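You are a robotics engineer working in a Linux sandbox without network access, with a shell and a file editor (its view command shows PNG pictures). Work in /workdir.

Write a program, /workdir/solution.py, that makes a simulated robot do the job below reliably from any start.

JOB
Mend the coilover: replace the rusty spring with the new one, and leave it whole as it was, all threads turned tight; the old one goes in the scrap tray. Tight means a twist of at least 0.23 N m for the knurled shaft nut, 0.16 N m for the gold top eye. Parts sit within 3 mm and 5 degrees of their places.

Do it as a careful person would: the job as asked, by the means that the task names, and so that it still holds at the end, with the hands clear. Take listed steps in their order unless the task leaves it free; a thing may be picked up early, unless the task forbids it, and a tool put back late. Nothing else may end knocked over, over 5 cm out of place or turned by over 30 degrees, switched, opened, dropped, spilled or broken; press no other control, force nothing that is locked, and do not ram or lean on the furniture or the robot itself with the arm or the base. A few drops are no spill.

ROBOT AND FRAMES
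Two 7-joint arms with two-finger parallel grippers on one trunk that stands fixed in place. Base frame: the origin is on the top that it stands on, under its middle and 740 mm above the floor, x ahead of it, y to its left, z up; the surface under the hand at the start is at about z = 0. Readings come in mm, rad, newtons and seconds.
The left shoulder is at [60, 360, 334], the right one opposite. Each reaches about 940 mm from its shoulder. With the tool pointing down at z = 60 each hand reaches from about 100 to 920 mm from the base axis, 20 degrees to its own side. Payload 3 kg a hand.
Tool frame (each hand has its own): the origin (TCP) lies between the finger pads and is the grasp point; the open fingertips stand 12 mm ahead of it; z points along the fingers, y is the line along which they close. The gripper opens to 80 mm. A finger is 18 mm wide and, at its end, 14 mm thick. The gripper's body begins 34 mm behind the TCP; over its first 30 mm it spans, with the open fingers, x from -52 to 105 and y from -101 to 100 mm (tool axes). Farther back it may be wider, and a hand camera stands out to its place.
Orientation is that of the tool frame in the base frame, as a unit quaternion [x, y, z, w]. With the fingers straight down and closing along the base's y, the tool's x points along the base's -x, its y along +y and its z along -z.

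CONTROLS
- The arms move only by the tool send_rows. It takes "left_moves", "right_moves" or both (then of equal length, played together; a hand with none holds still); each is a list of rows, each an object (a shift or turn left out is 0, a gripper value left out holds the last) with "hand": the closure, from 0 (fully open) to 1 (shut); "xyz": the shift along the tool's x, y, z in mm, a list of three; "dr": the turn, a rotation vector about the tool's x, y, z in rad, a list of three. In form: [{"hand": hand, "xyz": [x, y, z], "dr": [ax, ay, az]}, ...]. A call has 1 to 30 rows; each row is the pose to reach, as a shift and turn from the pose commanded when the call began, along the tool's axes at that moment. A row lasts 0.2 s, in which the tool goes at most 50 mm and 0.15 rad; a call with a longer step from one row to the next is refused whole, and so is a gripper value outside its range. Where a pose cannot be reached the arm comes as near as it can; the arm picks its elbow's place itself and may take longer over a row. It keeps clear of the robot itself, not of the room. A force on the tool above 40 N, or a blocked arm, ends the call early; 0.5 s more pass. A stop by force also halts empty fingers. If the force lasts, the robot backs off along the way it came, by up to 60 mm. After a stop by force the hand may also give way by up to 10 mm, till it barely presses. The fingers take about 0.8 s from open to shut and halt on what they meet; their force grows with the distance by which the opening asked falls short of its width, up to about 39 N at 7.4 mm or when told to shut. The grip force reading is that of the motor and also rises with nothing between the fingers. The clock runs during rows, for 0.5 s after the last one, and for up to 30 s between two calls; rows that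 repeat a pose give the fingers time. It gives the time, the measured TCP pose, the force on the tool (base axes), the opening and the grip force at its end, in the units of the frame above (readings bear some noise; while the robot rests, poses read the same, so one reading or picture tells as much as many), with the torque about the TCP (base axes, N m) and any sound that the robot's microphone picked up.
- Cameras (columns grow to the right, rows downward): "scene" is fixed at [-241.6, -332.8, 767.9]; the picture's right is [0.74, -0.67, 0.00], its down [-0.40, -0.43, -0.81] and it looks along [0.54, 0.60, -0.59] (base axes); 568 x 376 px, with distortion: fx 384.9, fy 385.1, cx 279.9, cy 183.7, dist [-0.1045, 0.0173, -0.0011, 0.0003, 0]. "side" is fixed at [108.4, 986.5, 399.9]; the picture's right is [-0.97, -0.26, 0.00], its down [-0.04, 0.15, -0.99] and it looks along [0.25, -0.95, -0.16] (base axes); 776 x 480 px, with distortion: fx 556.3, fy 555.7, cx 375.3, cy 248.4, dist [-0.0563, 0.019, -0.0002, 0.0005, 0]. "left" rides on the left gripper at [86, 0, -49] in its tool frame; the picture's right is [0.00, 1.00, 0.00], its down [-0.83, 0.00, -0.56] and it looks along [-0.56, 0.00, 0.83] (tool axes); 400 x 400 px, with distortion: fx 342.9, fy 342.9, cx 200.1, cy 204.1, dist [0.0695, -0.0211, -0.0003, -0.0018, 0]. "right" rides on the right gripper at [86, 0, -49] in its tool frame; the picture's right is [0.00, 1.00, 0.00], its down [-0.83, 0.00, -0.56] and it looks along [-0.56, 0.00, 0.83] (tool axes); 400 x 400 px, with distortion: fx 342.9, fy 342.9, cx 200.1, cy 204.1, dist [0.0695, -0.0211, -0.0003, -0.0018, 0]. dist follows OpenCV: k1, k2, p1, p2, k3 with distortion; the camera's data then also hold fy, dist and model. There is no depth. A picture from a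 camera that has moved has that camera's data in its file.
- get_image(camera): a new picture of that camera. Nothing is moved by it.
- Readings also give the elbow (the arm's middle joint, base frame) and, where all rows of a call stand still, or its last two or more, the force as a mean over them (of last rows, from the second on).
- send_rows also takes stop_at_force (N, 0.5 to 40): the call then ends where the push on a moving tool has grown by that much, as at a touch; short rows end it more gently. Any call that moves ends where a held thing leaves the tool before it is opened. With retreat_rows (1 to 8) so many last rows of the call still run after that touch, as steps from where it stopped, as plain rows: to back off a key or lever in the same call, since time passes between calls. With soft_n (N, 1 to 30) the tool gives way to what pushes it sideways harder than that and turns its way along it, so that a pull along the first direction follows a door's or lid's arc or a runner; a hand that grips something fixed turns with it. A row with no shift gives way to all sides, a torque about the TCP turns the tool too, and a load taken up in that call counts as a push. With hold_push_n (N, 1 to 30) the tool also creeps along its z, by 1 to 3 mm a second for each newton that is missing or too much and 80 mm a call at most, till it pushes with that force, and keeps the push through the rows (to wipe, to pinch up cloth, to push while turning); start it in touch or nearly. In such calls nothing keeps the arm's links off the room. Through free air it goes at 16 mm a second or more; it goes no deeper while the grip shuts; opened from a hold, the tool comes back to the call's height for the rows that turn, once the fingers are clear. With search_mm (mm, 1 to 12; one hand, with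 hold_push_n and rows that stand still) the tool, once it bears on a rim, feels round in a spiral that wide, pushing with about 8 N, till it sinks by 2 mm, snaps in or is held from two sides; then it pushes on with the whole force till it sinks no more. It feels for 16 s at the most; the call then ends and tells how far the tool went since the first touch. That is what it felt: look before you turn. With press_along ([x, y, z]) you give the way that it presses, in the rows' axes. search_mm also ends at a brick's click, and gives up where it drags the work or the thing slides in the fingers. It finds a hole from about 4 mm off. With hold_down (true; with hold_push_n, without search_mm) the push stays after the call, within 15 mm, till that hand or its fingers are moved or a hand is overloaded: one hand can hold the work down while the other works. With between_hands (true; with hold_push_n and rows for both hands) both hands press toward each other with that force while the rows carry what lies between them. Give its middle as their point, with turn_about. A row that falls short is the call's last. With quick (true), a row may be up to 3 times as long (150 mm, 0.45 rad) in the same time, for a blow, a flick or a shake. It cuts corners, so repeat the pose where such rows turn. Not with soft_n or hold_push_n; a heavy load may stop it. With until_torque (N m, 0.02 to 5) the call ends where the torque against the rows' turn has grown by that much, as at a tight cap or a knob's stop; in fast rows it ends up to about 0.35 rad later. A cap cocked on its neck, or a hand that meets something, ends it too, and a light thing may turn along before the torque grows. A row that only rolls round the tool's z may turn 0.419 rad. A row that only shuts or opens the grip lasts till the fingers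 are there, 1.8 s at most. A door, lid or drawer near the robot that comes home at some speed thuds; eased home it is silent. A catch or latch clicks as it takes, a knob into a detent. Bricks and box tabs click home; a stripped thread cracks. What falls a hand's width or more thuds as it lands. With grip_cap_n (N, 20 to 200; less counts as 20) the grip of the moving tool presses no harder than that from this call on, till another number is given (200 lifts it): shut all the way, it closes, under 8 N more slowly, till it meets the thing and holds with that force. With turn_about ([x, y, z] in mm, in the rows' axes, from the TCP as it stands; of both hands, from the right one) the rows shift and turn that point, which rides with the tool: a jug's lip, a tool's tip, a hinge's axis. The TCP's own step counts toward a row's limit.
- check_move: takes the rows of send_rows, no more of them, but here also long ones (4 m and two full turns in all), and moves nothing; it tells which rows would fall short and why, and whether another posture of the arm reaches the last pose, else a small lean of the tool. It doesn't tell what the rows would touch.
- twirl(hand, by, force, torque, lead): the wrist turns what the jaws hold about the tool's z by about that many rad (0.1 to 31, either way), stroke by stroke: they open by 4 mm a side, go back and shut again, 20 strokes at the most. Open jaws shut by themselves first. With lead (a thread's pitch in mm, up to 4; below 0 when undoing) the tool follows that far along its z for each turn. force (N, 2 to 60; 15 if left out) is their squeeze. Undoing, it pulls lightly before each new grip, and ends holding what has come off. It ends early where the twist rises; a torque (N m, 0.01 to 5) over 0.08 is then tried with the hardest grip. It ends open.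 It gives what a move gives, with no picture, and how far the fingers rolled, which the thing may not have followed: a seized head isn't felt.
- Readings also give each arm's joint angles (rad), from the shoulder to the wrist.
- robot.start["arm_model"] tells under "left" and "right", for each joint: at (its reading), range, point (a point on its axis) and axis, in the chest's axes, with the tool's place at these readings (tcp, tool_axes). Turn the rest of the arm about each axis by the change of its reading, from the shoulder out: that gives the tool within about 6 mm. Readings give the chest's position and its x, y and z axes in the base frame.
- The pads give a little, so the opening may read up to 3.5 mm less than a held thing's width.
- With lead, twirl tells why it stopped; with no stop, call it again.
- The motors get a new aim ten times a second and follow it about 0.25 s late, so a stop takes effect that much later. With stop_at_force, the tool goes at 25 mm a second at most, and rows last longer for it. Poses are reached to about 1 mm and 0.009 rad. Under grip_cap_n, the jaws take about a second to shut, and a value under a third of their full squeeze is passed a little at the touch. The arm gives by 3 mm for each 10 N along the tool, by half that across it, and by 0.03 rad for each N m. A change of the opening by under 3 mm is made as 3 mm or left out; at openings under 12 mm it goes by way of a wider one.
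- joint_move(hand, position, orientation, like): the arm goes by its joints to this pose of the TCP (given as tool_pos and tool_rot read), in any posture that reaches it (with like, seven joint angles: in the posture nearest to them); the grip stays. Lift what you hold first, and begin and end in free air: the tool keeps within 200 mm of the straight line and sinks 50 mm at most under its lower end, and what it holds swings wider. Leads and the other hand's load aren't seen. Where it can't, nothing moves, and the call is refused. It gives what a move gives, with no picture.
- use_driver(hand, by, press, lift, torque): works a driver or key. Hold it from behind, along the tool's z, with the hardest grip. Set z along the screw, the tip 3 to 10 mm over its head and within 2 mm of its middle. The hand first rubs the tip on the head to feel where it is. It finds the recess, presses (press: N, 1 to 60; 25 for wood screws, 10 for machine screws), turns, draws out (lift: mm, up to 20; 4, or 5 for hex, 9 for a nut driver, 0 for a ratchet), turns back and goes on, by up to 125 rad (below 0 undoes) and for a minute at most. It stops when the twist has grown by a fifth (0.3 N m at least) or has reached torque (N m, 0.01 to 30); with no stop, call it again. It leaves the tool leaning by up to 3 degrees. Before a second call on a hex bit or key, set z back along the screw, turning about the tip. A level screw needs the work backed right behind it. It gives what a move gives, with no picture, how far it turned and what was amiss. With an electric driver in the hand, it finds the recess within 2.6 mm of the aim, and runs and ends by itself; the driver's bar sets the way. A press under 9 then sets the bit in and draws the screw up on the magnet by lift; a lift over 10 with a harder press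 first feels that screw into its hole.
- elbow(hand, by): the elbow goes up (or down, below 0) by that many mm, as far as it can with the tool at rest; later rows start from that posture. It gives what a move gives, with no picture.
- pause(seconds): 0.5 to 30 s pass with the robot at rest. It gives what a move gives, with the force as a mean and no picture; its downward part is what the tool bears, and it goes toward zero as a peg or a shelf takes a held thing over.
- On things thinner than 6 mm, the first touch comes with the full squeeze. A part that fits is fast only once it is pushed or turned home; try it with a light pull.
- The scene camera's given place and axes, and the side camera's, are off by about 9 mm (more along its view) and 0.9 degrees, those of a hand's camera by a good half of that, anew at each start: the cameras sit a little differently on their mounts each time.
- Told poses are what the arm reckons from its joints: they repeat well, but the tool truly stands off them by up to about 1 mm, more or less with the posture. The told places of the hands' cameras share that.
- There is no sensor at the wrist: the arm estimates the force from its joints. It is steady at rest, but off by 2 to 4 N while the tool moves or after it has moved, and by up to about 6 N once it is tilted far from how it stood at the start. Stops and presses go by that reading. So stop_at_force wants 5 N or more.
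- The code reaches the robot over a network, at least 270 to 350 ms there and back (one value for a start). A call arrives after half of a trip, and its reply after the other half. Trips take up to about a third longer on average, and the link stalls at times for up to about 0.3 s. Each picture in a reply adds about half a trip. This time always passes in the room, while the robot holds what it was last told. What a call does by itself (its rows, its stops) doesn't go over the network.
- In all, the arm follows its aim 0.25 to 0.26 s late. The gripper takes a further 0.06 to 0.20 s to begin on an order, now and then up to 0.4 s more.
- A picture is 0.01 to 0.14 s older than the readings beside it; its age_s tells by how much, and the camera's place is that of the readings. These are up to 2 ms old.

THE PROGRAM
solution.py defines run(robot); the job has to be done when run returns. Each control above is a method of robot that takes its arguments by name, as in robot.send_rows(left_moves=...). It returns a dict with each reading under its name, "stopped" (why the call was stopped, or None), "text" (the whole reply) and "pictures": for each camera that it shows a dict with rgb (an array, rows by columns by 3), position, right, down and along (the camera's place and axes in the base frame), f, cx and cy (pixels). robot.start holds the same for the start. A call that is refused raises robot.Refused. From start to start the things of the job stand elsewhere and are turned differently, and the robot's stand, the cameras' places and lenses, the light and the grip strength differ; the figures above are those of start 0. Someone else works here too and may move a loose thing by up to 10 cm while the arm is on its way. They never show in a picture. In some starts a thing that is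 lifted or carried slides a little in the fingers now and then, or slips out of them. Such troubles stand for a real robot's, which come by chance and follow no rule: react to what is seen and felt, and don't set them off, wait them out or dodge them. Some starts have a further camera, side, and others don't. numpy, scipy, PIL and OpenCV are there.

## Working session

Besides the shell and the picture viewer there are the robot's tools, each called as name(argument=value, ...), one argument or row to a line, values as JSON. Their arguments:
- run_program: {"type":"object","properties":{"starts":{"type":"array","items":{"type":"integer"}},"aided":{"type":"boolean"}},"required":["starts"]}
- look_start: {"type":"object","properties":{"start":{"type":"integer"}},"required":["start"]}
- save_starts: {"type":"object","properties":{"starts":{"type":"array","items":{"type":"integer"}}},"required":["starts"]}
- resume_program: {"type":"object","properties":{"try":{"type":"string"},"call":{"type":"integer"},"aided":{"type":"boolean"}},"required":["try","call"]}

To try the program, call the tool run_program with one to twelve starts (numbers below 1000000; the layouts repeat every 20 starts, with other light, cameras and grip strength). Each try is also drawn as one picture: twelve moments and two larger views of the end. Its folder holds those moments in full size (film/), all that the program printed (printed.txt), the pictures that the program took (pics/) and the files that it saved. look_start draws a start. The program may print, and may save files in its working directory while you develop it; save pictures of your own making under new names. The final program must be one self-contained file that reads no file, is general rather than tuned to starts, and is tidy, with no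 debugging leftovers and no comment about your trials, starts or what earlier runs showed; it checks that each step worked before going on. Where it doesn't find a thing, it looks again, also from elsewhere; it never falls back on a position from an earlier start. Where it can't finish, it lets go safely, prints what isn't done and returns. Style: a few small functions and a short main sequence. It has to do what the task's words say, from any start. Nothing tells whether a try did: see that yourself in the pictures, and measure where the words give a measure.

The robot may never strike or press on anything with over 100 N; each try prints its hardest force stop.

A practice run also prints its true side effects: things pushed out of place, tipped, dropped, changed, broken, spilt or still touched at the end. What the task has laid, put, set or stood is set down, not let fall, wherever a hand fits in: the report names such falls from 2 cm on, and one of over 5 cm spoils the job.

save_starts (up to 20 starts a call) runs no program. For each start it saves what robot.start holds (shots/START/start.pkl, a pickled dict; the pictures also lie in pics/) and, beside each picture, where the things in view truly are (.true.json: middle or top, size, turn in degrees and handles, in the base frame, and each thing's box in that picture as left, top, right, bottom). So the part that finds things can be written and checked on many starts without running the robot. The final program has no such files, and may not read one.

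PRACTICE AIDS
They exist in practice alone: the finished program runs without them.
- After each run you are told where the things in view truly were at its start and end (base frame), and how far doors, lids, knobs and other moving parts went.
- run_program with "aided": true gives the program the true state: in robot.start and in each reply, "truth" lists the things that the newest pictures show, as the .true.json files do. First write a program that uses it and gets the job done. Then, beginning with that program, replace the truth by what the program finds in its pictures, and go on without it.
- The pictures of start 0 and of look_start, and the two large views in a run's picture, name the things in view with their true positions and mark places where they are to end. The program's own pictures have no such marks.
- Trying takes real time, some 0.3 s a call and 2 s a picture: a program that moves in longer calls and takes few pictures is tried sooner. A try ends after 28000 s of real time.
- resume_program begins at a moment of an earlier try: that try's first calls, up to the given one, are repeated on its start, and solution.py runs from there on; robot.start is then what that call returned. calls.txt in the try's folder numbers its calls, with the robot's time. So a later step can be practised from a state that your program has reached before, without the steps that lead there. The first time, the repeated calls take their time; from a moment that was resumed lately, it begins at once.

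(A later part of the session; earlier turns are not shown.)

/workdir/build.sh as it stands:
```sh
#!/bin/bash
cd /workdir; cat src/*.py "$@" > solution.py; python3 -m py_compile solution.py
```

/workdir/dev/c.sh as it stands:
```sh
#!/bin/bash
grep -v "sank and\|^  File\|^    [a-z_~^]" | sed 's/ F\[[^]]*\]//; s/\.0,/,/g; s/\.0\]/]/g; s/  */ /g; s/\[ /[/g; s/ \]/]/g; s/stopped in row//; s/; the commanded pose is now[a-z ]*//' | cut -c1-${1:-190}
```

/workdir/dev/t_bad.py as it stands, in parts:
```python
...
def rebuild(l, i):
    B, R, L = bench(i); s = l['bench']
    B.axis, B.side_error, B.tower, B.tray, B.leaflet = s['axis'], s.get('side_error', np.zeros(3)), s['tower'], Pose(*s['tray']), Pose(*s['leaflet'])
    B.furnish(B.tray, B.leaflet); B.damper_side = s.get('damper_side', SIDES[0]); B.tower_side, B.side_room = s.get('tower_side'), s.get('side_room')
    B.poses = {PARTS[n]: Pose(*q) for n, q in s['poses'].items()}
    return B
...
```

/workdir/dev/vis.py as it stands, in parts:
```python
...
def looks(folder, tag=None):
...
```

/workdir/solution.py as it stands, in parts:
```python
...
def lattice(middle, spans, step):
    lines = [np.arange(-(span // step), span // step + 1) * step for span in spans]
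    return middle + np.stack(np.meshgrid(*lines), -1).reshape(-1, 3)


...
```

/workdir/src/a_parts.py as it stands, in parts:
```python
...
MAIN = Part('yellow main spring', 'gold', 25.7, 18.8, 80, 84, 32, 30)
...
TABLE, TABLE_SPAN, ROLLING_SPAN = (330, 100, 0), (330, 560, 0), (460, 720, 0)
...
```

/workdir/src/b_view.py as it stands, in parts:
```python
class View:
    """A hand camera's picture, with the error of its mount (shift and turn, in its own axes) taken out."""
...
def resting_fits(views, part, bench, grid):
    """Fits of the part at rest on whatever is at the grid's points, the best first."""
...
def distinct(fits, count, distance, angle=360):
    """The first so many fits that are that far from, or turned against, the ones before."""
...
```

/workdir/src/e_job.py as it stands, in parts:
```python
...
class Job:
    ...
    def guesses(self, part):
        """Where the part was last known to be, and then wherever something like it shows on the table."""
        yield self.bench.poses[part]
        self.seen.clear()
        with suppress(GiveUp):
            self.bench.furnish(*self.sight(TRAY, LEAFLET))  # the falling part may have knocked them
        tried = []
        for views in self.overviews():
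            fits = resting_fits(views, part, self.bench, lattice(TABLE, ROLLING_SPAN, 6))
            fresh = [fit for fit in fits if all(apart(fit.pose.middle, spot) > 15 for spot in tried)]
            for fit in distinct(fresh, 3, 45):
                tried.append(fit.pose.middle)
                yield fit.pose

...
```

```bash
cd /workdir && grep -B6 -A4 "128 N" runs/050_start334/log.txt | dev/c.sh 220; cat runs/050_start334/joint.txt | head -30; for s in 365 367 371; do grep -B2 -A1 "limit at\|FAIL" runs/050_start$s/log.txt | dev/c.sh 200; done
```

```text
 undo t421 r1/0 [267.7 19.9 220.] w29.0 M 0.07 [([268, 20, 211], 1, 0)] axis [267.8 19.9]
 pick t423 r1/0 [267.3 19.7 237.3] w29.0 [([267, 20, 229], 1, 0)] dev 2 10
 put t431 r300/-1 [199.8 241.1 13.4] w29.0 [([200, 241, 5], -60, 0)] dev 15 36
look nut t444 r135/20 0.72 [198.9 241.8 5.] tilt 0 err [-1.1 0.8 0.] tt 0 
look perch t460 r0/0 0.70 [267.2 20.8 186.] tilt 0 err [-0.8 0.8 0.] tt 0 
 plan perch table () r270/0 > [280 260 0] 315/0
 STOP t480 [266.1 21.6 203.8]  1 (right hand): the force on the tool passed its limit at 128 N (the readings are from after th []
 FAIL [267.9 20.3 238.] 270/0 at t480 r270/-2 [266.1 21.6 203.8] w34.5 [0.8 -0.2 0.2 2.6 -0. 0.6 -0.5] None
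 pick RAISED the arm did not get there t480 r270/-2 [266.1 21.6 203.8] w34.5 [([269, 20, 186], -62, 0)] dev 4 12
black top perch: the arm did not get there
look perch t504 r180/0 0.68 [266.8 20.7 186.] tilt 0 err [-1.2 0.7 0.] tt 0 
l t1 ok1 sink 0 dev 99 span 1.44 miss 0.04 dt 3.5 hold 0
r t6 ok1 sink 1 dev 7 span 0.45 miss 0.01 dt 1.6 hold 0
r t23 ok1 sink 0 dev 3 span 2.99 miss 0.01 dt 5.1 hold 0
r t46 ok1 sink 0 dev 31 span 1.04 miss 0.00 dt 2.4 hold 0
r t62 ok1 sink 0 dev 70 span 0.96 miss 0.05 dt 7.3 hold 0
r t75 ok1 sink 2 dev 2 span 3.18 miss 0.17 dt 5.3 hold 0
r t86 ok1 sink 0 dev 12 span 4.44 miss 0.01 dt 6.9 hold 0
r t96 ok1 sink 0 dev 0 span 3.14 miss 0.02 dt 5.2 hold 0
r t215 ok1 sink 0 dev 8 span 2.53 miss 0.04 dt 4.4 hold 1
r t237 ok1 sink 0 dev 0 span 2.42 miss 0.03 dt 4.2 hold 0
r t247 ok1 sink 0 dev 8 span 4.57 miss 0.00 dt 7.2 hold 0
r t258 ok1 sink 0 dev 0 span 3.15 miss 0.01 dt 5.3 hold 0
r t437 ok1 sink 2 dev 4 span 2.54 miss 0.11 dt 4.5 hold 0
r t448 ok1 sink 0 dev 7 span 0.77 miss 0.01 dt 2.1 hold 0
r t453 ok1 sink 0 dev 0 span 3.14 miss 0.00 dt 5.2 hold 0
r t485 ok1 sink 0 dev 0 span 1.53 miss 0.01 dt 3.0 hold 0
r t495 ok1 sink 0 dev 0 span 3.14 miss 0.01 dt 5.2 hold 0
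r t535 ok1 sink 0 dev 0 span 1.85 miss 0.03 dt 3.5 hold 0
r t553 ok1 sink 0 dev 0 span 3.15 miss 0.06 dt 5.2 hold 0
r t574 ok1 sink 0 dev 20 span 3.50 miss 0.02 dt 5.8 hold 0
r t583 ok1 sink 0 dev 0 span 3.13 miss 0.00 dt 5.2 hold 0
r t631 ok1 sink 0 dev 53 span 2.65 miss 0.00 dt 4.5 hold 0
r t640 ok1 sink 0 dev 56 span 3.29 miss 0.01 dt 5.4 hold 0
r t649 ok1 sink 0 dev 0 span 3.14 miss 0.01 dt 5.3 hold 0
r t696 ok1 sink 0 dev 0 span 0.97 miss 0.01 dt 2.3 hold 0
r t703 ok1 sink 2 dev 3 span 3.06 miss 0.02 dt 5.1 hold 0
r t714 ok1 sink 18 dev 24 span 3.66 miss 0.03 dt 5.9 hold 0
r t765 ok1 sink 0 dev 38 span 1.31 miss 0.00 dt 2.7 hold 0
 plan washer table () r270/0 > [500 0 0] 255/0
 pick t543 r270/0 [368.4 119.8 238.4] w41.1 [([368, 119, 229], -90, 0)] dev 1 7
 STOP t551 [499.8 0. 13.8]  8 (right hand): the force on the tool passed its limit at 40 N (the readings are from after the []
 put t551 r255/0 [499.8 0. 13.8] w41.1 [([499, -1, 4], -105, 0)] dev 2 5
 furnish [array([3.4, 2.4]), array([9.4, 4.1])]
survey t62 [367.7 219.4] err [-0.3 -0.6] tray [3.4 2.4] new [3.1 0.4] leaf [9.4 4.1] wall 436 side 90/72 tower [220 220] 90/72 cam [-0.8 -3.9 -5.2] [-0.2 0.2 0.5]
 FAIL [298.7 399. 90.1] 45/35 at t71 r45/35 [298.4 399. 284.1] w80.0 [1.4 0.6 -0.1 1.5 -0.5 0.5 -2.3] None
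new spring: the arm did not get there
 furnish [array([2.4, -0.7]), array([10. , -1.9])]
survey t61 [367.7 118.5] err [-0.3 -1.5] tray [2.4 -0.7] new [3. -3.] leaf [10. -1.9] wall 436 side 90/72 tower [220 120] 90/72 cam [0.1 0.9 -4.1] [-0.6 -0.3 -0.1]
 FAIL [305.5 335. 479.9] 180/20 at t66 r180/18 [315.4 279.7 476.2] w79.9 [0.9 0.8 0.4 0.5 -0. 2. 1.3] None
new spring: the arm did not get there
```

```bash
cd /workdir && grep -n " 47[0-9]\.\| 48[0-2]\." runs/050_start334/calls.txt | cut -c1-220 | head -20; head -3 runs/050_start334/calls.txt | cut -c1-200; ls runs | grep -E "^0(28|29|30|31|32|33)" | tr '\n' ' '; ls dev; grep -l "passed its limit at [0-9][0-9][0-9] N\|passed its limit at [6-9][0-9] N" runs/*/log.txt
```

```text
254:254 472.2 s send_rows
255:255 473.2 s send_rows
256:256 477.6 s send_rows
257:257 479.5 s send_rows
258:258 480.5 s send_rows
259:259 482.5 s send_rows
1 1.3 s send_rows
2 4.8 s joint_move
3 6.2 s send_rows
028_start201 029_start201 030_start201 031_start201 032_start201 033_start201 aid0.py
aid1.py
base.py
c.sh
cams.pkl
drop.py
e1.py
e10.py
e11.py
e12.py
e13.py
e14.py
e15.py
e16.py
e2.py
e20.py
e3.py
e4.py
e5.py
e6.py
e7.py
e8.py
e9.py
fling.py
flip.py
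k1.py
k2.py
kin.py
log.py
mont.py
show.sh
stats.py
sub.py
t_all.py
t_bad.py
t_bias.py
t_bias2.py
t_bundle.py
t_calib.py
t_chk.py
t_col.py
t_d1.py
t_d2.py
t_d3.py
t_d4.py
t_drop.py
t_f.py
t_fallen.py
t_flip.py
t_ik.py
t_j.py
t_lay.py
t_leaf.py
t_loc.py
t_loop.py
t_m2.py
t_m3.py
t_main.py
t_near.py
t_ortho.py
t_ortho2.py
t_over.py
t_over2.py
t_plan.py
t_rh.py
t_search.py
t_self.py
t_show.py
t_slide.py
t_survey.py
t_top.py
t_w2.py
t_w3.py
t_w4.py
t_w5.py
t_wall.py
t_wall2.py
t_why.py
trace.py
tv.py
vis.py
x1.py
x2.py
x3.py
runs/027_start201/log.txt
runs/040_start223/log.txt
runs/040_start236/log.txt
runs/046_start334/log.txt
runs/048_start340/log.txt
runs/050_start334/log.txt
```

```bash
cd /workdir && cat dev/x1.py dev/x2.py dev/x3.py | cut -c1-220; for r in 028 029 030 031 032 033; do echo == $r; cat runs/${r}_start201/printed.txt | head -8 | cut -c1-200; tail -4 runs/${r}_start201/log.txt 2>/dev/null | cut -c1-200; done; grep -h -B1 -A2 "passed its limit at [0-9][0-9][0-9] N\|passed its limit at [6-9][0-9] N" runs/027_start201/log.txt runs/040_start223/log.txt runs/040_start236/log.txt | dev/c.sh 190
```

```text
def run(robot):
    job = Job(robot); R = job.right; job.use(R)
    print('left', job.left.read('joint angles'), job.left.read('elbow'), job.left.pos)
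    R.reach(np.array([400., 0, 400]), frame(270))
    first = True
    for z in (20, 150, 275, 360):
        for name, base, bearings in (('L', (60, 360), (-90, -75, -60, -45, -30, -15, 0)),):
            for b in bearings:
                out = []
                for yaw in (180, 225, 270, 315, 360, 405):
                    rot = frame(yaw); rows = []; ds = np.arange(360, 79, -10)
                    turn = [0, 0, -np.radians(yaw - 270)]
                    P = [np.r_[base, z] + d * towards(b) for d in ds]
                    rows = [dict(xyz=list(R.rot.T @ (p - R.pos)), dr=turn) for p in P]
                    r = robot.check_move(right_moves=rows)
                    pass
                    with open('chk.pkl', 'ab') as f: pickle.dump((z, name, b, yaw, P, r['text'], r.get('right hand would fall short')), f)

def run(robot):
    R, L = Arm(robot, 'right'), Arm(robot, 'left'); L.rest()
    ax = np.array([318., 170, 0])
    for z in (186, 110):
        rot = frame(265, -56); pos = ax + z * UP + 150 * towards(265) - rot @ [86, 0, -49]
        try:
            if z == 186: R.swing(np.r_[pos[:2], 300], rot, R.solve(np.r_[pos[:2], 300], rot))
            R.move(pos, rot, step=15)
        except Retry: print(R.pos, pos, R.reply['text'][:600])
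        robot.get_image(camera='right')

np.set_printoptions(precision=1, suppress=True)
def run(robot):
    a = Arm(robot, 'right')
    def st(k): print(k, a.pos, a.width, a.read('wrist_force'), a.read('moment'), a.reply['stopped'], [(t['centre'], t['tilt']) for t in a.reply.get('truth', []) if t['name'][:5] in ('white',)])
    st('start'); print([k for k in a.reply if not k.startswith(('left', 'right'))])
    a.send([{}] * 3, hold_push_n=8, search_mm=5, press_along=list(a.rot.T @ -UP)); st('search'); print([l for l in a.reply['text'].split('\n') if not l.startswith(('left', 'right_', 'chest'))])
    a.lower(178, 2.5); st('lower'); a.open(76); st('open')
    try: a.move(np.array([367.8, 120.5, 247]), TOP)
    except Retry: pass
    st('move'); print([l for l in a.reply['text'].split('\n') if not l.startswith(('left', 'right_', 'chest'))])
== 028
[267.8  70.9 194.1] 74.0 [ 0.7 -0.3  2.1] None [('bronze t', [268.0, 70.0, 176.0], 0), ('black to', [268.0, 70.0, 186.0], 0)]
[268.1  73.  196.4] 51.0 [-1.1  2.1  1.8] stopped in row 1 (right hand): the force on the tool passed its limit at 144 N (the readings are from after the stop); the commanded pose is now the measured 
clock: 403.6
left_tool_pos: [436.2, 755.7, 496.5]
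left_tool_rot: [-0.234, 0.972, -0.01, 0.02]
left_wrist_force: [1.0, 0.4, -0.8]
left_mean force: [0.31, 0.39, -1.0]
left_moment: [0.03, -0.05, 0.03]
== 029
60 [-0.1  0.   0.1] 59.9 [ 0.6 -0.4  2.1] 0.1 
56 [-0.1  0.   0.1] 55.9 [ 0.7 -0.4  2.2] 0.0 
53 [-0.1  0.   0.1] 52.9 [ 0.7 -0.6  2.1] 0.0 
Traceback (most recent call last):
== 030
57 [-0.1  0.   0.1] 57.0 [ 0.6 -0.4  2.1] 0.1 
0 [-0.1  0.   0.1] 51.0 [ 0.5 -0.5  2.3] 39.7 
== 031
10 [0.5 1.7 2.8] force on the tool passed its limit at 205 N (the readin
== 032
== 033
A 0 0 [0. 0. 0.] [0.3 2.1 2.3] d its limit at 144 N (the readin [([268.0, 70.0, 186.0], -89.0)]
B 1 2 [-0.4  0.3  0.2] [1.  2.1 1.8] d its limit at 86 N (the reading [([268.0, 70.0, 191.0], -93.0)]
A 56 4 [-0.5 -0.3  0.4] [0.6 0.6 0.9] d its limit at 76 N (the reading [([268.0, 70.0, 189.0], -104.0)]
 plan perch table r270/0 > [360 -40 0] 195/0
 STOP t403 [267.9 73. 196.4]  1 (right hand): the force on the tool passed its limit at 144 N (the readings are from after th []
 pick t405 r270/0 [269.2 72. 238.4] w51.0 [([269, 69, 228], -89, 1)]
 put t415 r195/0 [360. -39.6 15.9] w51.0 [([357, -41, 6], -164, 0)]
--
 put t985 l0/35 [560.3 -320.9 20.] w51.0 [([562, -321, 13], -118, 0)]
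 JOINT True [436.5 755.7 496.8] 207/-2 from 40/39 stopped (left hand): the force on the tool passed its limit at 227 N (the readin
 JOINT False [560. -320. 360.] 315/0 from 153/-2 
 JOINT False [538.8 7.1 442.] 180/0 from 153/-2 
--
 put t924 l345/50 [501.3 -360.4 21.] w51.0 [([501, -360, 13], -5, 0)]
 JOINT True [436.5 755.9 496.6] 207/-2 from 24/47 stopped (left hand): the force on the tool passed its limit at 62 N (the reading
 JOINT False [500. -360. 360.] 270/0 from 153/-2 
 JOINT False [551.3 -110. 462.2] 180/0 from 153/-2 
```

```bash
cd /workdir && sed -i 's/lattice(TABLE, ROLLING_SPAN, 6)/lattice(TABLE, ROLLING_SPAN, 7)/' src/e_job.py && ./build.sh && cat dev/t_bad.py | head -40; python3 -c "
import solution as S; print(len(S.lattice(S.TABLE,S.ROLLING_SPAN,7)))"
```

```text
from t_plan import *
np.set_printoptions(precision=1)
def rebuild(l, i):
    B, R, L = bench(i); s = l['bench']
    B.axis, B.side_error, B.tower, B.tray, B.leaflet = s['axis'], s.get('side_error', np.zeros(3)), s['tower'], Pose(*s['tray']), Pose(*s['leaflet'])
    B.furnish(B.tray, B.leaflet); B.damper_side = s.get('damper_side', SIDES[0]); B.tower_side, B.side_room = s.get('tower_side'), s.get('side_room')
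    B.poses = {PARTS[n]: Pose(*q) for n, q in s['poses'].items()}
    return B
def cases(run):
    Ls = looks(run, 'look'); i = int(run.split('start')[1]) % 20; k = 0
    while k + 1 < len(Ls):
        a, b = Ls[k:k + 2]
        if a['tag'] != b['tag'] or not np.allclose(a['guess'][0][0], b['guess'][0][0]): k += 1; continue
        k += 2; B = rebuild(a, i); part = PARTS[a['tag'][5:]]; g = Pose(*a['guess'][0])
        if np.allclose(g.middle, B.poses[part].middle): g = B.poses[part]
        yield b['clock'], part, [View(l['pic'], l['err']) for l in (a, b)], g, B, a['truth'].get(part.name) or b['truth'].get(part.name), a
if __name__ == '__main__':
    ims = []
    for clock, part, W, g, B, t, a in cases(sys.argv[1]):
        if any(abs(clock - float(x)) < 1.5 for x in sys.argv[2:]):
            f = locate(W, part, g, B); sh = shape_of(part)
            tf = t and refine(W, sh, Pose(np.array(t['centre'], float), attitude(t['yaw']) if t['tilt'] < 5 else f.pose.rot), (1, 1, 0), (0, 0, 3))
            print(int(clock), part.name, 'guess', g.middle, round(tilt_of(g.rot[:, 2])), 'fit %.2f' % f.score, f.pose.middle, round(tilt_of(f.pose.rot[:, 2])), 'true', t and (t['centre'], t['yaw'], t['tilt'], round(tf.score, 2)))
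            ims += [draw(v, [(sh, f.pose)], 1.5 + k * .5, 150) for k, v in enumerate(W)]
    sheet(ims, 4)
26855
```

```bash
cd /workdir && cat > dev/t_grid.py <<'EOF'
from t_bad import *
import glob
for run in sorted(glob.glob('../runs/050_start3[46]*'))[:6]:
    Ls = looks(run, 'search')[-3:]; l = Ls[-1]; B = rebuild(l, int(run.split('start')[1]) % 20)
    V = [View(k['pic'], k['err']) for k in Ls]
    t0 = time.time(); fits = distinct(resting_fits(V, MAIN, B, lattice(TABLE, ROLLING_SPAN, 7)), 3, 45)
    t = [k['truth'].get(MAIN.name) for k in Ls]; t = next((x['centre'] for x in t if x), None)
    print(run[-3:], t, [(round(f.score, 2), f.pose.middle.round().tolist()) for f in fits], '%.0fs' % (time.time() - t0))
EOF
cd dev && OMP_NUM_THREADS=1 python3 t_grid.py; cd .. && ./build.sh dev/log.py dev/fling.py
```

```text
343 [237.0, 43.0, 26.0] [(np.float64(0.55), [239.0, 44.0, 26.0]), (np.float64(0.29), [302.0, 121.0, 40.0]), (np.float64(0.19), [85.0, -68.0, 26.0])] 1s
348 [489.0, 80.0, 26.0] [(np.float64(0.49), [498.0, 79.0, 26.0]), (np.float64(0.23), [533.0, 44.0, 26.0]), (np.float64(0.2), [351.0, 65.0, 40.0])] 1s
364 [635.0, 139.0, 26.0] [(np.float64(0.31), [645.0, 135.0, 26.0]), (np.float64(0.29), [407.0, 16.0, 34.0]), (np.float64(0.1), [596.0, 142.0, 40.0])] 1s
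365 [189.0, 4.0, 26.0] [(np.float64(0.54), [197.0, 2.0, 26.0]), (np.float64(0.27), [407.0, 65.0, 34.0]), (np.float64(0.11), [183.0, 51.0, 26.0])] 1s
366 [439.0, 183.0, 26.0] [(np.float64(0.51), [442.0, 184.0, 26.0]), (np.float64(0.28), [463.0, 142.0, 26.0]), (np.float64(0.27), [351.0, 121.0, 40.0])] 1s
367 [445.0, 255.0, 40.0] [(np.float64(0.67), [449.0, 254.0, 40.0]), (np.float64(0.27), [400.0, 170.0, 40.0]), (np.float64(0.12), [386.0, 226.0, 128.0])] 1s
```

run_program(
  starts=[366,354,348,334,343,364,365,367,369,370,371,373],
  aided=true,
)

```text
start 366: the program ran to its end; ended at 3102 s after 1268 calls; force stops 1, the hardest at 40 N; side effects: co spring was dropped, not set down; picture: runs/051_start366/film.png
truly, at the start (base frame, mm): new spring middle [293.0, 332.0, 13.0], turned -109.0 degrees; red spring coupler middle [318.0, 170.0, 80.0], turned -90.0 degrees; yellow main spring middle [318.0, 170.0, 124.0], turned -90.0 degrees; white spring seat middle [318.0, 170.0, 166.0], turned -90.0 degrees; bronze thrust washer middle [318.0, 170.0, 176.0], turned -90.0 degrees; black top perch middle [318.0, 170.0, 186.0], turned -90.0 degrees; knurled shaft nut middle [318.0, 170.0, 197.0], turned -90.0 degrees; gold top eye middle [318.0, 170.0, 223.0], turned -90.0 degrees; rusty spring middle [318.0, 170.0, 63.0], turned -90.0 degrees; scrap top [271.0, -96.0, 4.0], turned -82.0 degrees
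truly, at the end (base frame, mm): new spring middle [293.0, 332.0, 13.0], turned -109.0 degrees; red spring coupler middle [317.0, 170.0, 80.0], turned -90.0 degrees; yellow main spring middle [318.0, 170.0, 124.0], turned -105.0 degrees; white spring seat middle [500.0, -120.0, 6.0], turned -74.0 degrees; bronze thrust washer middle [541.0, -39.0, 4.0], turned -120.0 degrees; black top perch middle [463.0, -162.0, 6.0], turned -135.0 degrees; knurled shaft nut middle [460.0, -39.0, 5.0], turned -60.0 degrees; gold top eye middle [380.0, 20.0, 20.0], turned -30.0 degrees; rusty spring middle [318.0, 170.0, 63.0], turned -90.0 degrees; scrap top [271.0, -96.0, 4.0], turned -82.0 degrees; scrap tray middle [271.0, -96.0, 14.0], turned -82.0 degrees; leaflet middle [634.0, 280.0, 133.0], turned -85.0 degrees
cpu 212 slips 0 BAD 9 FAIL 2 all 10 recovered

start 354: the program ran to its end; ended at 2750 s after 1086 calls; force stops 0; side effects: co spring was dropped, not set down; picture: runs/051_start354/film.png
truly, at the start (base frame, mm): new spring middle [195.0, 152.0, 13.0], turned 146.0 degrees; red spring coupler middle [268.0, 20.0, 80.0], turned -90.0 degrees; yellow main spring middle [268.0, 20.0, 124.0], turned -90.0 degrees; white spring seat middle [268.0, 20.0, 166.0], turned -90.0 degrees; bronze thrust washer middle [268.0, 20.0, 176.0], turned -90.0 degrees; black top perch middle [268.0, 20.0, 186.0], turned -90.0 degrees; knurled shaft nut middle [268.0, 20.0, 197.0], turned -90.0 degrees; gold top eye middle [268.0, 20.0, 223.0], turned -90.0 degrees; rusty spring middle [268.0, 20.0, 63.0], turned -90.0 degrees; scrap top [443.0, -282.0, 4.0], turned -106.0 degrees; leaflet middle [492.0, 84.0, 133.0], turned -78.0 degrees
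truly, at the end (base frame, mm): new spring middle [361.0, 241.0, 13.0], turned 26.0 degrees; red spring coupler middle [268.0, 20.0, 80.0], turned -88.0 degrees; yellow main spring middle [561.0, -358.0, 40.0], turned -102.0 degrees; white spring seat middle [341.0, -180.0, 6.0], turned -90.0 degrees; bronze thrust washer middle [160.0, -39.0, 4.0], turned -150.0 degrees; black top perch middle [301.0, 301.0, 6.0], turned 180.0 degrees; knurled shaft nut middle [219.0, 239.0, 5.0], turned -59.0 degrees; gold top eye middle [337.0, -129.0, 20.0], turned -173.0 degrees; rusty spring middle [268.0, 20.0, 63.0], turned -89.0 degrees; scrap top [443.0, -282.0, 4.0], turned -106.0 degrees; scrap tray middle [443.0, -282.0, 14.0], turned -106.0 degrees
cpu 213 slips 0 BAD 10 FAIL 0 all 9 recovered

start 348: the program ran to its end; ended at 2337 s after 909 calls; force stops 0; side effects: co spring was dropped, not set down; picture: runs/051_start348/film.png
truly, at the start (base frame, mm): new spring middle [284.0, 224.0, 13.0], turned 17.0 degrees; red spring coupler middle [318.0, 120.0, 80.0], turned -90.0 degrees; yellow main spring middle [318.0, 120.0, 124.0], turned -90.0 degrees; white spring seat middle [318.0, 120.0, 166.0], turned -90.0 degrees; bronze thrust washer middle [318.0, 120.0, 176.0], turned -90.0 degrees; black top perch middle [318.0, 120.0, 186.0], turned -90.0 degrees; knurled shaft nut middle [318.0, 120.0, 197.0], turned -90.0 degrees; gold top eye middle [318.0, 120.0, 223.0], turned -90.0 degrees; rusty spring middle [318.0, 120.0, 63.0], turned -90.0 degrees; scrap top [514.0, -128.0, 4.0], turned -92.0 degrees; leaflet middle [507.0, 319.0, 133.0], turned -98.0 degrees; scrap tray middle [514.0, -128.0, 14.0], turned -92.0 degrees
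truly, at the end (base frame, mm): new spring middle [243.0, 230.0, 13.0], turned 38.0 degrees; red spring coupler middle [318.0, 120.0, 80.0], turned -90.0 degrees; yellow main spring middle [39.0, 65.0, 26.0], turned 58.0 degrees; white spring seat middle [459.0, 21.0, 6.0], turned -105.0 degrees; bronze thrust washer middle [197.0, 241.0, 4.0], turned -42.0 degrees; black top perch middle [379.0, -19.0, 6.0], turned -60.0 degrees; knurled shaft nut middle [238.0, 1.0, 5.0], turned -135.0 degrees; gold top eye middle [200.0, 141.0, 20.0], turned -165.0 degrees; rusty spring middle [318.0, 120.0, 63.0], turned -90.0 degrees; scrap top [514.0, -128.0, 4.0], turned -92.0 degrees; scrap tray middle [514.0, -128.0, 14.0], turned -92.0 degrees; leaflet middle [547.0, 319.0, 133.0], turned -92.0 degrees
cpu 189 slips 0 BAD 20 FAIL 0 recovered 4 then the yellow main spring cannot be found

start 334: the program ran to its end; ended at 3784 s after 1257 calls; force stops 0; side effects: none; picture: runs/051_start334/film.png
truly, at the start (base frame, mm): new spring middle [195.0, 152.0, 13.0], turned 146.0 degrees; red spring coupler middle [268.0, 20.0, 80.0], turned -90.0 degrees; yellow main spring middle [268.0, 20.0, 124.0], turned -90.0 degrees; white spring seat middle [268.0, 20.0, 166.0], turned -90.0 degrees; bronze thrust washer middle [268.0, 20.0, 176.0], turned -90.0 degrees; black top perch middle [268.0, 20.0, 186.0], turned -90.0 degrees; knurled shaft nut middle [268.0, 20.0, 197.0], turned -90.0 degrees; gold top eye middle [268.0, 20.0, 223.0], turned -90.0 degrees; rusty spring middle [268.0, 20.0, 63.0], turned -90.0 degrees; scrap top [443.0, -282.0, 4.0], turned -106.0 degrees; leaflet middle [492.0, 84.0, 133.0], turned -78.0 degrees
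truly, at the end (base frame, mm): new spring middle [120.0, 169.0, 13.0], turned -178.0 degrees; red spring coupler middle [268.0, 20.0, 80.0], turned -90.0 degrees; yellow main spring middle [437.0, -3.0, 26.0], turned 19.0 degrees; white spring seat middle [342.0, -179.0, 6.0], turned -90.0 degrees; bronze thrust washer middle [160.0, -39.0, 4.0], turned -150.0 degrees; black top perch middle [280.0, 259.0, 6.0], turned -45.0 degrees; knurled shaft nut middle [200.0, 239.0, 5.0], turned -60.0 degrees; gold top eye middle [302.0, -100.0, 20.0], turned -90.0 degrees; rusty spring middle [268.0, 20.0, 63.0], turned -90.0 degrees; scrap top [443.0, -282.0, 4.0], turned -106.0 degrees; leaflet middle [526.0, 94.0, 133.0], turned -71.0 degrees; scrap tray middle [443.0, -282.0, 14.0], turned -106.0 degrees
cpu 287 slips 0 BAD 2 FAIL 0 recovered 2 then the yellow main spring did not get to the tower

start 343: the program ran to its end; ended at 3513 s after 1254 calls; force stops 3, the hardest at 40 N; side effects: co scrap tipped; picture: runs/051_start343/film.png
truly, at the start (base frame, mm): new spring middle [220.0, 307.0, 13.0], turned 61.0 degrees; red spring coupler middle [268.0, 170.0, 80.0], turned -90.0 degrees; yellow main spring middle [268.0, 170.0, 124.0], turned -90.0 degrees; white spring seat middle [268.0, 170.0, 166.0], turned -90.0 degrees; bronze thrust washer middle [268.0, 170.0, 176.0], turned -90.0 degrees; black top perch middle [268.0, 170.0, 186.0], turned -90.0 degrees; knurled shaft nut middle [268.0, 170.0, 197.0], turned -90.0 degrees; gold top eye middle [268.0, 170.0, 223.0], turned -90.0 degrees; rusty spring middle [268.0, 170.0, 63.0], turned -90.0 degrees; scrap top [457.0, -21.0, 4.0], turned -118.0 degrees; scrap tray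 middle [457.0, -21.0, 14.0], turned -118.0 degrees
truly, at the end (base frame, mm): new spring middle [220.0, 307.0, 13.0], turned 61.0 degrees; red spring coupler middle [267.0, 170.0, 80.0], turned -90.0 degrees; yellow main spring middle [385.0, -158.0, 40.0], turned 104.0 degrees; white spring seat middle [382.0, 101.0, 6.0], turned 0.0 degrees; bronze thrust washer middle [321.0, -40.0, 4.0], turned -45.0 degrees; black top perch middle [500.0, -179.0, 6.0], turned -45.0 degrees; knurled shaft nut middle [179.0, -41.0, 5.0], turned -119.0 degrees; gold top eye middle [260.0, 22.0, 20.0], turned -105.0 degrees; rusty spring middle [268.0, 170.0, 63.0], turned -90.0 degrees; scrap top [398.0, -111.0, 79.0], turned 64.0 degrees; scrap tray middle [402.0, -120.0, 80.0], turned 64.0 degrees
cpu 210 slips 0 BAD 14 FAIL 0 recovered 0 then the yellow main spring did not get to the tower

start 364: the program ran to its end; ended at 1262 s after 556 calls; force stops 0; side effects: co spring on the floor; picture: runs/051_start364/film.png
truly, at the start (base frame, mm): new spring middle [360.0, 290.0, 13.0], turned -143.0 degrees; red spring coupler middle [368.0, 70.0, 80.0], turned -90.0 degrees; yellow main spring middle [368.0, 70.0, 124.0], turned -90.0 degrees; white spring seat middle [368.0, 70.0, 166.0], turned -90.0 degrees; bronze thrust washer middle [368.0, 70.0, 176.0], turned -90.0 degrees; black top perch middle [368.0, 70.0, 186.0], turned -90.0 degrees; knurled shaft nut middle [368.0, 70.0, 197.0], turned -90.0 degrees; gold top eye middle [368.0, 70.0, 223.0], turned -90.0 degrees; rusty spring middle [368.0, 70.0, 63.0], turned -90.0 degrees; leaflet middle [575.0, 350.0, 133.0], turned -103.0 degrees; scrap tray middle [469.0, -258.0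, 14.0], turned -65.0 degrees
truly, at the end (base frame, mm): new spring middle [360.0, 290.0, 13.0], turned -143.0 degrees; red spring coupler middle [368.0, 70.0, 80.0], turned -90.0 degrees; yellow main spring middle [132.0, 327.0, -714.0], turned -27.0 degrees; white spring seat middle [401.0, -119.0, 6.0], turned -75.0 degrees; bronze thrust washer middle [320.0, -79.0, 4.0], turned -105.0 degrees; black top perch middle [460.0, -39.0, 6.0], turned -45.0 degrees; knurled shaft nut middle [279.0, -18.0, 5.0], turned -165.0 degrees; gold top eye middle [280.0, 179.0, 20.0], turned -90.0 degrees; rusty spring middle [368.0, 70.0, 63.0], turned -90.0 degrees; leaflet middle [615.0, 360.0, 133.0], turned -92.0 degrees; scrap tray middle [469.0, -258.0, 14.0], turned -65.0 degrees
cpu 76 slips 0 BAD 15 FAIL 0 recovered 1 then the yellow main spring cannot be found

start 365: the program ran to its end; ended at 1991 s after 785 calls; force stops 0; side effects: co spring on the floor; picture: runs/051_start365/film.png
truly, at the start (base frame, mm): new spring middle [329.0, 255.0, 13.0], turned -34.0 degrees; red spring coupler middle [368.0, 120.0, 80.0], turned -90.0 degrees; yellow main spring middle [368.0, 120.0, 124.0], turned -90.0 degrees; white spring seat middle [368.0, 120.0, 166.0], turned -90.0 degrees; bronze thrust washer middle [368.0, 120.0, 176.0], turned -90.0 degrees; black top perch middle [368.0, 120.0, 186.0], turned -90.0 degrees; knurled shaft nut middle [368.0, 120.0, 197.0], turned -90.0 degrees; gold top eye middle [368.0, 120.0, 223.0], turned -90.0 degrees; rusty spring middle [368.0, 120.0, 63.0], turned -90.0 degrees; scrap top [438.0, -118.0, 4.0], turned -54.0 degrees; leaflet middle [546.0, 400.0, 133.0], turned -90.0 degrees
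truly, at the end (base frame, mm): new spring middle [520.0, 42.0, 13.0], turned 1.0 degrees; red spring coupler middle [368.0, 120.0, 80.0], turned -90.0 degrees; yellow main spring middle [-572.0, 169.0, -714.0], turned 117.0 degrees; white spring seat middle [560.0, -59.0, 6.0], turned 180.0 degrees; bronze thrust washer middle [221.0, 0.0, 4.0], turned -150.0 degrees; black top perch middle [299.0, -40.0, 6.0], turned -90.0 degrees; knurled shaft nut middle [281.0, 41.0, 5.0], turned -165.0 degrees; gold top eye middle [197.0, 220.0, 20.0], turned -14.0 degrees; rusty spring middle [368.0, 120.0, 63.0], turned -90.0 degrees; scrap top [438.0, -118.0, 4.0], turned -54.0 degrees; scrap tray middle [438.0, -118.0, 14.0], turned -54.0 degrees; leaflet middle [546.0, 400.0, 133.0], turned -90.0 degrees
cpu 114 slips 0 BAD 15 FAIL 0 recovered 2 then the yellow main spring cannot be found

start 367: the program ran to its end; ended at 3327 s after 1223 calls; force stops 0; side effects: co spring was dropped, not set down; picture: runs/051_start367/film.png
truly, at the start (base frame, mm): new spring middle [320.0, 423.0, 13.0], turned 24.0 degrees; red spring coupler middle [368.0, 220.0, 80.0], turned -90.0 degrees; yellow main spring middle [368.0, 220.0, 124.0], turned -90.0 degrees; white spring seat middle [368.0, 220.0, 166.0], turned -90.0 degrees; bronze thrust washer middle [368.0, 220.0, 176.0], turned -90.0 degrees; black top perch middle [368.0, 220.0, 186.0], turned -90.0 degrees; knurled shaft nut middle [368.0, 220.0, 197.0], turned -90.0 degrees; gold top eye middle [368.0, 220.0, 223.0], turned -90.0 degrees; rusty spring middle [368.0, 220.0, 63.0], turned -90.0 degrees; scrap top [429.0, -75.0, 4.0], turned -118.0 degrees
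truly, at the end (base frame, mm): new spring middle [192.0, -29.0, 13.0], turned -13.0 degrees; red spring coupler middle [368.0, 220.0, 80.0], turned -87.0 degrees; yellow main spring middle [367.0, 220.0, 124.0], turned -10.0 degrees; white spring seat middle [561.0, -98.0, 6.0], turned -60.0 degrees; bronze thrust washer middle [520.0, -180.0, 4.0], turned 25.0 degrees; black top perch middle [380.0, -199.0, 6.0], turned 162.0 degrees; knurled shaft nut middle [220.0, 94.0, 5.0], turned -129.0 degrees; gold top eye middle [422.0, 10.0, 9.0], turned -70.0 degrees; rusty spring middle [368.0, 220.0, 63.0], turned -90.0 degrees; scrap top [440.0, -85.0, 4.0], turned -124.0 degrees; leaflet middle [591.0, 280.0, 133.0], turned -77.0 degrees; scrap tray middle [440.0, -85.0, 14.0], turned -124.0 degrees
cpu 249 slips 6 BAD 10 FAIL 2 all 4 recovered

start 369: the program ran to its end; ended at 2847 s after 1052 calls; force stops 0; side effects: co spring was dropped, not set down; picture: runs/051_start369/film.png
truly, at the start (base frame, mm): new spring middle [228.0, 49.0, 13.0], turned -161.0 degrees; red spring coupler middle [318.0, 70.0, 80.0], turned -90.0 degrees; yellow main spring middle [318.0, 70.0, 124.0], turned -90.0 degrees; white spring seat middle [318.0, 70.0, 166.0], turned -90.0 degrees; bronze thrust washer middle [318.0, 70.0, 176.0], turned -90.0 degrees; black top perch middle [318.0, 70.0, 186.0], turned -90.0 degrees; knurled shaft nut middle [318.0, 70.0, 197.0], turned -90.0 degrees; gold top eye middle [318.0, 70.0, 223.0], turned -90.0 degrees; rusty spring middle [318.0, 70.0, 63.0], turned -90.0 degrees; scrap top [349.0, -222.0, 4.0], turned -51.0 degrees; leaflet middle [544.0, 363.0, 133.0], turned -83.0 degrees
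truly, at the end (base frame, mm): new spring middle [228.0, 49.0, 13.0], turned -161.0 degrees; red spring coupler middle [319.0, 70.0, 80.0], turned -91.0 degrees; yellow main spring middle [319.0, 70.0, 124.0], turned 60.0 degrees; white spring seat middle [594.0, 98.0, 6.0], turned -93.0 degrees; bronze thrust washer middle [560.0, -81.0, 4.0], turned 134.0 degrees; black top perch middle [260.0, 240.0, 6.0], turned -75.0 degrees; knurled shaft nut middle [219.0, -40.0, 5.0], turned -135.0 degrees; gold top eye middle [221.0, 140.0, 20.0], turned -75.0 degrees; rusty spring middle [318.0, 70.0, 63.0], turned -90.0 degrees; scrap top [348.0, -225.0, 4.0], turned -51.0 degrees; scrap tray middle [348.0, -225.0, 14.0], turned -51.0 degrees; leaflet middle [544.0, 363.0, 133.0], turned -83.0 degrees
cpu 136 slips 0 BAD 3 FAIL 2 all 4 recovered

start 370: the program ran to its end; ended at 3335 s after 1221 calls; force stops 0; side effects: co spring was dropped, not set down; picture: runs/051_start370/film.png
truly, at the start (base frame, mm): new spring middle [161.0, 217.0, 13.0], turned -167.0 degrees; red spring coupler middle [268.0, 120.0, 80.0], turned -90.0 degrees; yellow main spring middle [268.0, 120.0, 124.0], turned -90.0 degrees; white spring seat middle [268.0, 120.0, 166.0], turned -90.0 degrees; bronze thrust washer middle [268.0, 120.0, 176.0], turned -90.0 degrees; black top perch middle [268.0, 120.0, 186.0], turned -90.0 degrees; knurled shaft nut middle [268.0, 120.0, 197.0], turned -90.0 degrees; gold top eye middle [268.0, 120.0, 223.0], turned -90.0 degrees; rusty spring middle [268.0, 120.0, 63.0], turned -90.0 degrees; scrap top [251.0, -237.0, 4.0], turned -104.0 degrees; leaflet middle [537.0, 322.0, 133.0], turned -86.0 degrees
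truly, at the end (base frame, mm): new spring middle [161.0, 217.0, 13.0], turned -167.0 degrees; red spring coupler middle [268.0, 121.0, 80.0], turned -90.0 degrees; yellow main spring middle [268.0, 121.0, 124.0], turned -46.0 degrees; white spring seat middle [420.0, -160.0, 6.0], turned 37.0 degrees; bronze thrust washer middle [340.0, -117.0, 4.0], turned -75.0 degrees; black top perch middle [439.0, -60.0, 6.0], turned -75.0 degrees; knurled shaft nut middle [202.0, -59.0, 5.0], turned 60.0 degrees; gold top eye middle [498.0, -117.0, 9.0], turned -132.0 degrees; rusty spring middle [268.0, 120.0, 63.0], turned -90.0 degrees; scrap top [251.0, -237.0, 4.0], turned -103.0 degrees; scrap tray middle [251.0, -237.0, 14.0], turned -103.0 degrees; leaflet middle [549.0, 336.0, 133.0], turned -83.0 degrees
cpu 178 slips 5 BAD 9 FAIL 1 all 4 recovered

start 371: the program ran to its end; ended at 3144 s after 1223 calls; force stops 0; side effects: co spring was dropped, not set down; picture: runs/051_start371/film.png
truly, at the start (base frame, mm): new spring middle [282.0, 338.0, 13.0], turned -160.0 degrees; red spring coupler middle [368.0, 120.0, 80.0], turned -90.0 degrees; yellow main spring middle [368.0, 120.0, 124.0], turned -90.0 degrees; white spring seat middle [368.0, 120.0, 166.0], turned -90.0 degrees; bronze thrust washer middle [368.0, 120.0, 176.0], turned -90.0 degrees; black top perch middle [368.0, 120.0, 186.0], turned -90.0 degrees; knurled shaft nut middle [368.0, 120.0, 197.0], turned -90.0 degrees; gold top eye middle [368.0, 120.0, 223.0], turned -90.0 degrees; rusty spring middle [368.0, 120.0, 63.0], turned -90.0 degrees; scrap top [363.0, -121.0, 4.0], turned -114.0 degrees; scrap tray middle [363.0, -121.0, 14.0], turned -114.0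 degrees; leaflet middle [554.0, 213.0, 133.0], turned -81.0 degrees
truly, at the end (base frame, mm): new spring middle [282.0, 338.0, 13.0], turned -160.0 degrees; red spring coupler middle [368.0, 121.0, 80.0], turned -90.0 degrees; yellow main spring middle [181.0, -332.0, 26.0], turned 13.0 degrees; white spring seat middle [481.0, -180.0, 6.0], turned -60.0 degrees; bronze thrust washer middle [520.0, -100.0, 4.0], turned 120.0 degrees; black top perch middle [201.0, -39.0, 6.0], turned -90.0 degrees; knurled shaft nut middle [279.0, -1.0, 5.0], turned -150.0 degrees; gold top eye middle [230.0, 244.0, 9.0], turned -145.0 degrees; rusty spring middle [368.0, 120.0, 63.0], turned -90.0 degrees; scrap top [363.0, -121.0, 4.0], turned -114.0 degrees; scrap tray middle [363.0, -121.0, 14.0], turned -114.0 degrees
cpu 213 slips 0 BAD 69 FAIL 1 recovered 4 then the yellow main spring did not get to the tower

start 373: the program ran to its end; ended at 3593 s after 1437 calls; force stops 0; side effects: none; picture: runs/051_start373/film.png
truly, at the start (base frame, mm): new spring middle [343.0, 136.0, 13.0], turned -154.0 degrees; red spring coupler middle [368.0, 20.0, 80.0], turned -90.0 degrees; yellow main spring middle [368.0, 20.0, 124.0], turned -90.0 degrees; white spring seat middle [368.0, 20.0, 166.0], turned -90.0 degrees; black top perch middle [368.0, 20.0, 186.0], turned -90.0 degrees; knurled shaft nut middle [368.0, 20.0, 197.0], turned -90.0 degrees; gold top eye middle [368.0, 20.0, 223.0], turned -90.0 degrees; rusty spring middle [368.0, 20.0, 63.0], turned -90.0 degrees; scrap top [393.0, -186.0, 4.0], turned -90.0 degrees; leaflet middle [581.0, 182.0, 133.0], turned -88.0 degrees
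truly, at the end (base frame, mm): new spring middle [239.0, 171.0, 13.0], turned -85.0 degrees; red spring coupler middle [368.0, 20.0, 80.0], turned -89.0 degrees; yellow main spring middle [486.0, 180.0, 40.0], turned 124.0 degrees; white spring seat middle [300.0, 281.0, 6.0], turned -90.0 degrees; bronze thrust washer middle [377.0, 238.0, 4.0], turned -91.0 degrees; black top perch middle [521.0, -139.0, 6.0], turned 31.0 degrees; knurled shaft nut middle [300.0, 201.0, 5.0], turned -89.0 degrees; gold top eye middle [182.0, -43.0, 20.0], turned -56.0 degrees; rusty spring middle [368.0, 20.0, 63.0], turned -90.0 degrees; scrap top [393.0, -186.0, 4.0], turned -90.0 degrees; leaflet middle [659.0, 191.0, 133.0], turned -94.0 degrees; scrap tray middle [393.0, -186.0, 14.0], turned -90.0 degrees
cpu 174 slips 7 BAD 7 FAIL 1 recovered 2 then the yellow main spring did not get to the tower
```

```bash
cd /workdir; for s in 343; do echo "=== $s"; tac runs/051_start$s/log.txt | sed '/INJECT/q' | tac | grep -v "^look" | dev/c.sh 130 | head -36; done; for s in 334 371 373; do echo "=== $s"; tac runs/051_start$s/log.txt | sed '/INJECT/q' | tac | grep -v "^look\|^yellow" | dev/c.sh 130 | head -16; done
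```

```text
=== 343
 INJECT [266.4 165. 297.9] [20.1 -3.7 0.] [([474, 12, 30], -24, 90)]
yellow main spring: it slipped out of the fingers
 furnish [array([4.8, 1.5]), array([5.5, -0.4])]
 plan main tower () None
 plan perch table () r300/0 > [500 -180 0] 270/0
 pick t842 r300/0 [358.4 60.8 13.6] w49.8 [([359, 60, 6], -15, 0)] dev 3 7
 put t852 r270/0 [500.9 -178.1 13.8] w49.8 [([501, -179, 6], -45, 0)] dev 13 23
 plan main table () None
 plan main table ([-7],) r66/-15 > [380 -160 0] 120/75
 pick RAISED something is in the way of the fingers t935 r66/-15 [485.7 40. 41.6] w73.6 [([475, 12, 30], -24, 90)] dev 4 17
yellow main spring: something is in the way of the fingers
 plan main tower () None
 plan main table ([-7],) r246/20 > [380 -160 0] 270/-61
 pick RAISED something is in the way of the fingers t1025 r246/20 [485.6 40.5 42.5] w73.6 [([474, 13, 30], -24, 90)] dev 1 5
yellow main spring: something is in the way of the fingers
 plan main tower () None
 plan main table ([-7],) r66/50 > [340 -140 0] 75/50
 pick RAISED something is in the way of the fingers t1117 r66/50 [485.3 40.1 66.9] w73.6 [([474, 13, 30], -24, 90)] dev 0 2
yellow main spring: something is in the way of the fingers
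 plan main tower () None
 plan main table ([-7],) l67/-15 > [380 -160 0] 0/75
 pick RAISED something is in the way of the fingers t1215 l67/-15 [485.3 40.4 41.7] w72.9 [([474, 13, 30], -24, 90)] dev 1 2
yellow main spring: something is in the way of the fingers
 plan main tower () None
 plan main table ([-7],) l247/20 > [380 -180 0] 105/-61
 pick RAISED something is in the way of the fingers t1330 l247/20 [483.2 40.5 42.4] w72.9 [([473, 13, 30], -24, 90)] dev 0 0
yellow main spring: something is in the way of the fingers
 plan main tower () None
 plan main table ([-7],) l67/20 > [360 -140 0] 285/20
 pick RAISED something is in the way of the fingers t1428 l67/20 [484.6 40.5 42.2] w72.9 [([473, 13, 30], -24, 90)] dev 0 0
yellow main spring: something is in the way of the fingers
 plan main tower () None
 plan main table ([-7],) l66/50 > [360 -140 0] 45/50
 pick RAISED something is in the way of the fingers t1529 l66/50 [483.3 41.3 66.9] w73.9 [([472, 14, 30], -23, 90)] dev 0 3
yellow main spring: something is in the way of the fingers
 JOINT r clear False [505. 34.1 360.] 30/0 from 153/-2 
=== 334
 INJECT [267. 17.1 297.8] [29.8 14.1 0.] [([441, -70, 26], -177, 90)]
 furnish [array([0.3, 2.4]), array([4.7, 0.7])]
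 plan main tower () None
 plan eye table () r213/0 > [300 -100 0] 270/0
 pick t1059 r213/0 [359.6 -118.6 27.2] w13.8 [([359, -119, 20], -146, 0)] dev 4 4
 put t1069 r270/0 [301.7 -99.4 27.2] w13.8 [([302, -100, 20], -90, 0)] dev 2 2
 plan main table () None
 plan main table ([-7],) None
 drag main ('r345/35', array([441.1, -69.3, 66.4]), array([-48.3, -12.9, 0.]))
 drawn True t1156 r345/35 [393. -82.3 128.9] w80.0 [([428, -73, 26], -176, 90)]
 plan main tower () None
 plan main table ([-7],) r94/35 > [560 -360 0] 270/-55
 pick RAISED something is in the way of the fingers t1256 r93/35 [428.4 -105.8 34.2] w73.0 [([428, -73, 26], -176, 90)] dev 0 8
 plan main tower () None
 plan main table ([-7],) l93/35 > [380 -20 0] 285/-55
 JOINT l clear False [429.3 -104.2 360.] 93/35 from 207/-2 
=== 371
 INJECT [367.7 113.6 298.4] [-1.5 -19.7 0.] [([182, -318, 26], 27, 90)]
 furnish [array([5.4, 1.3]), array([14.1, -0.9])]
 plan main tower () None
 plan main table ([-7],) None
 drag main ('r225/60', array([185.6, -315.6, 74.6]), array([48.3, 12.9, 0.]))
 drawn True t1419 r225/60 [233.7 -302.5 128.9] w79.9 [([182, -318, 26], 26, 90)]
 plan main tower () None
 plan main table ([-7],) None
 drag main ('r225/60', array([185.4, -315.9, 74.6]), array([48.3, 12.9, 0.]))
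 drawn True t1479 r225/60 [232.7 -303.1 129.2] w79.9 [([195, -313, 26], 26, 90)]
 plan main tower () None
 plan main table ([-7],) None
 drag main ('r240/60', array([196.1, -309.4, 74.6]), array([48.3, 12.9, 0.]))
 drawn True t1536 r240/60 [243.2 -295.6 132.4] w79.5 [([187, -326, 26], 23, 90)]
 plan main tower () None
 plan main table ([-7],) None
=== 373
 INJECT [369.2 15.5 297.5] [15. 8.9 0.] [([395, 166, 26], -168, 90)]
 furnish [array([4.7, 1.4]), array([14.8, 4.])]
 plan main tower () r281/35 > [240 80 0] 90/-55
 pick t1424 r281/35 [389.5 196.6 25.8] w51.1 [([395, 166, 26], -169, 90)] dev 0 1
 put t1440 r90/-55 [240.9 80.1 74.6] w51.1 [([241, 80, 43], 45, 179)] dev 1 5
 plan main tower () r270/0 > [200. 140. 0.] 270/0
 pick t1486 r270/0 [242.4 80.8 72.1] w51.8 [([242, 80, 40], 40, 180)] dev 0 0
 put RAISED it does not go down to its place t1494 r270/0 [199.7 138.9 98.3] w51.8 [([199, 138, 66], 40, 179)] dev 2 6
 put t1503 r270/0 [243.5 80.2 72.1] w51.8 [([243, 80, 40], 41, 180)] dev 0 1
 plan main tower () r270/0 > [200. 140. 0.] 270/0
 pick t1554 r270/0 [243.6 79.3 72.] w51.8 [([243, 81, 40], 41, 180)] dev 2 4
 put RAISED it does not go down to its place t1563 r270/0 [201.2 139.3 97.9] w51.8 [([201, 140, 66], 41, 180)] dev 4 11
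 put t1571 r270/0 [244.4 79.6 72.1] w51.8 [([244, 81, 40], 41, 180)] dev 3 6
 plan main tower () r270/0 > [200. 140. 0.] 270/0
 pick t1621 r270/0 [245.5 79.5 71.5] w51.8 [([245, 81, 40], 41, 180)] dev 1 3
 put RAISED it does not go down to its place t1630 r270/0 [200.1 140.1 97.5] w51.8 [([200, 142, 66], 42, 180)] dev 4 10
```

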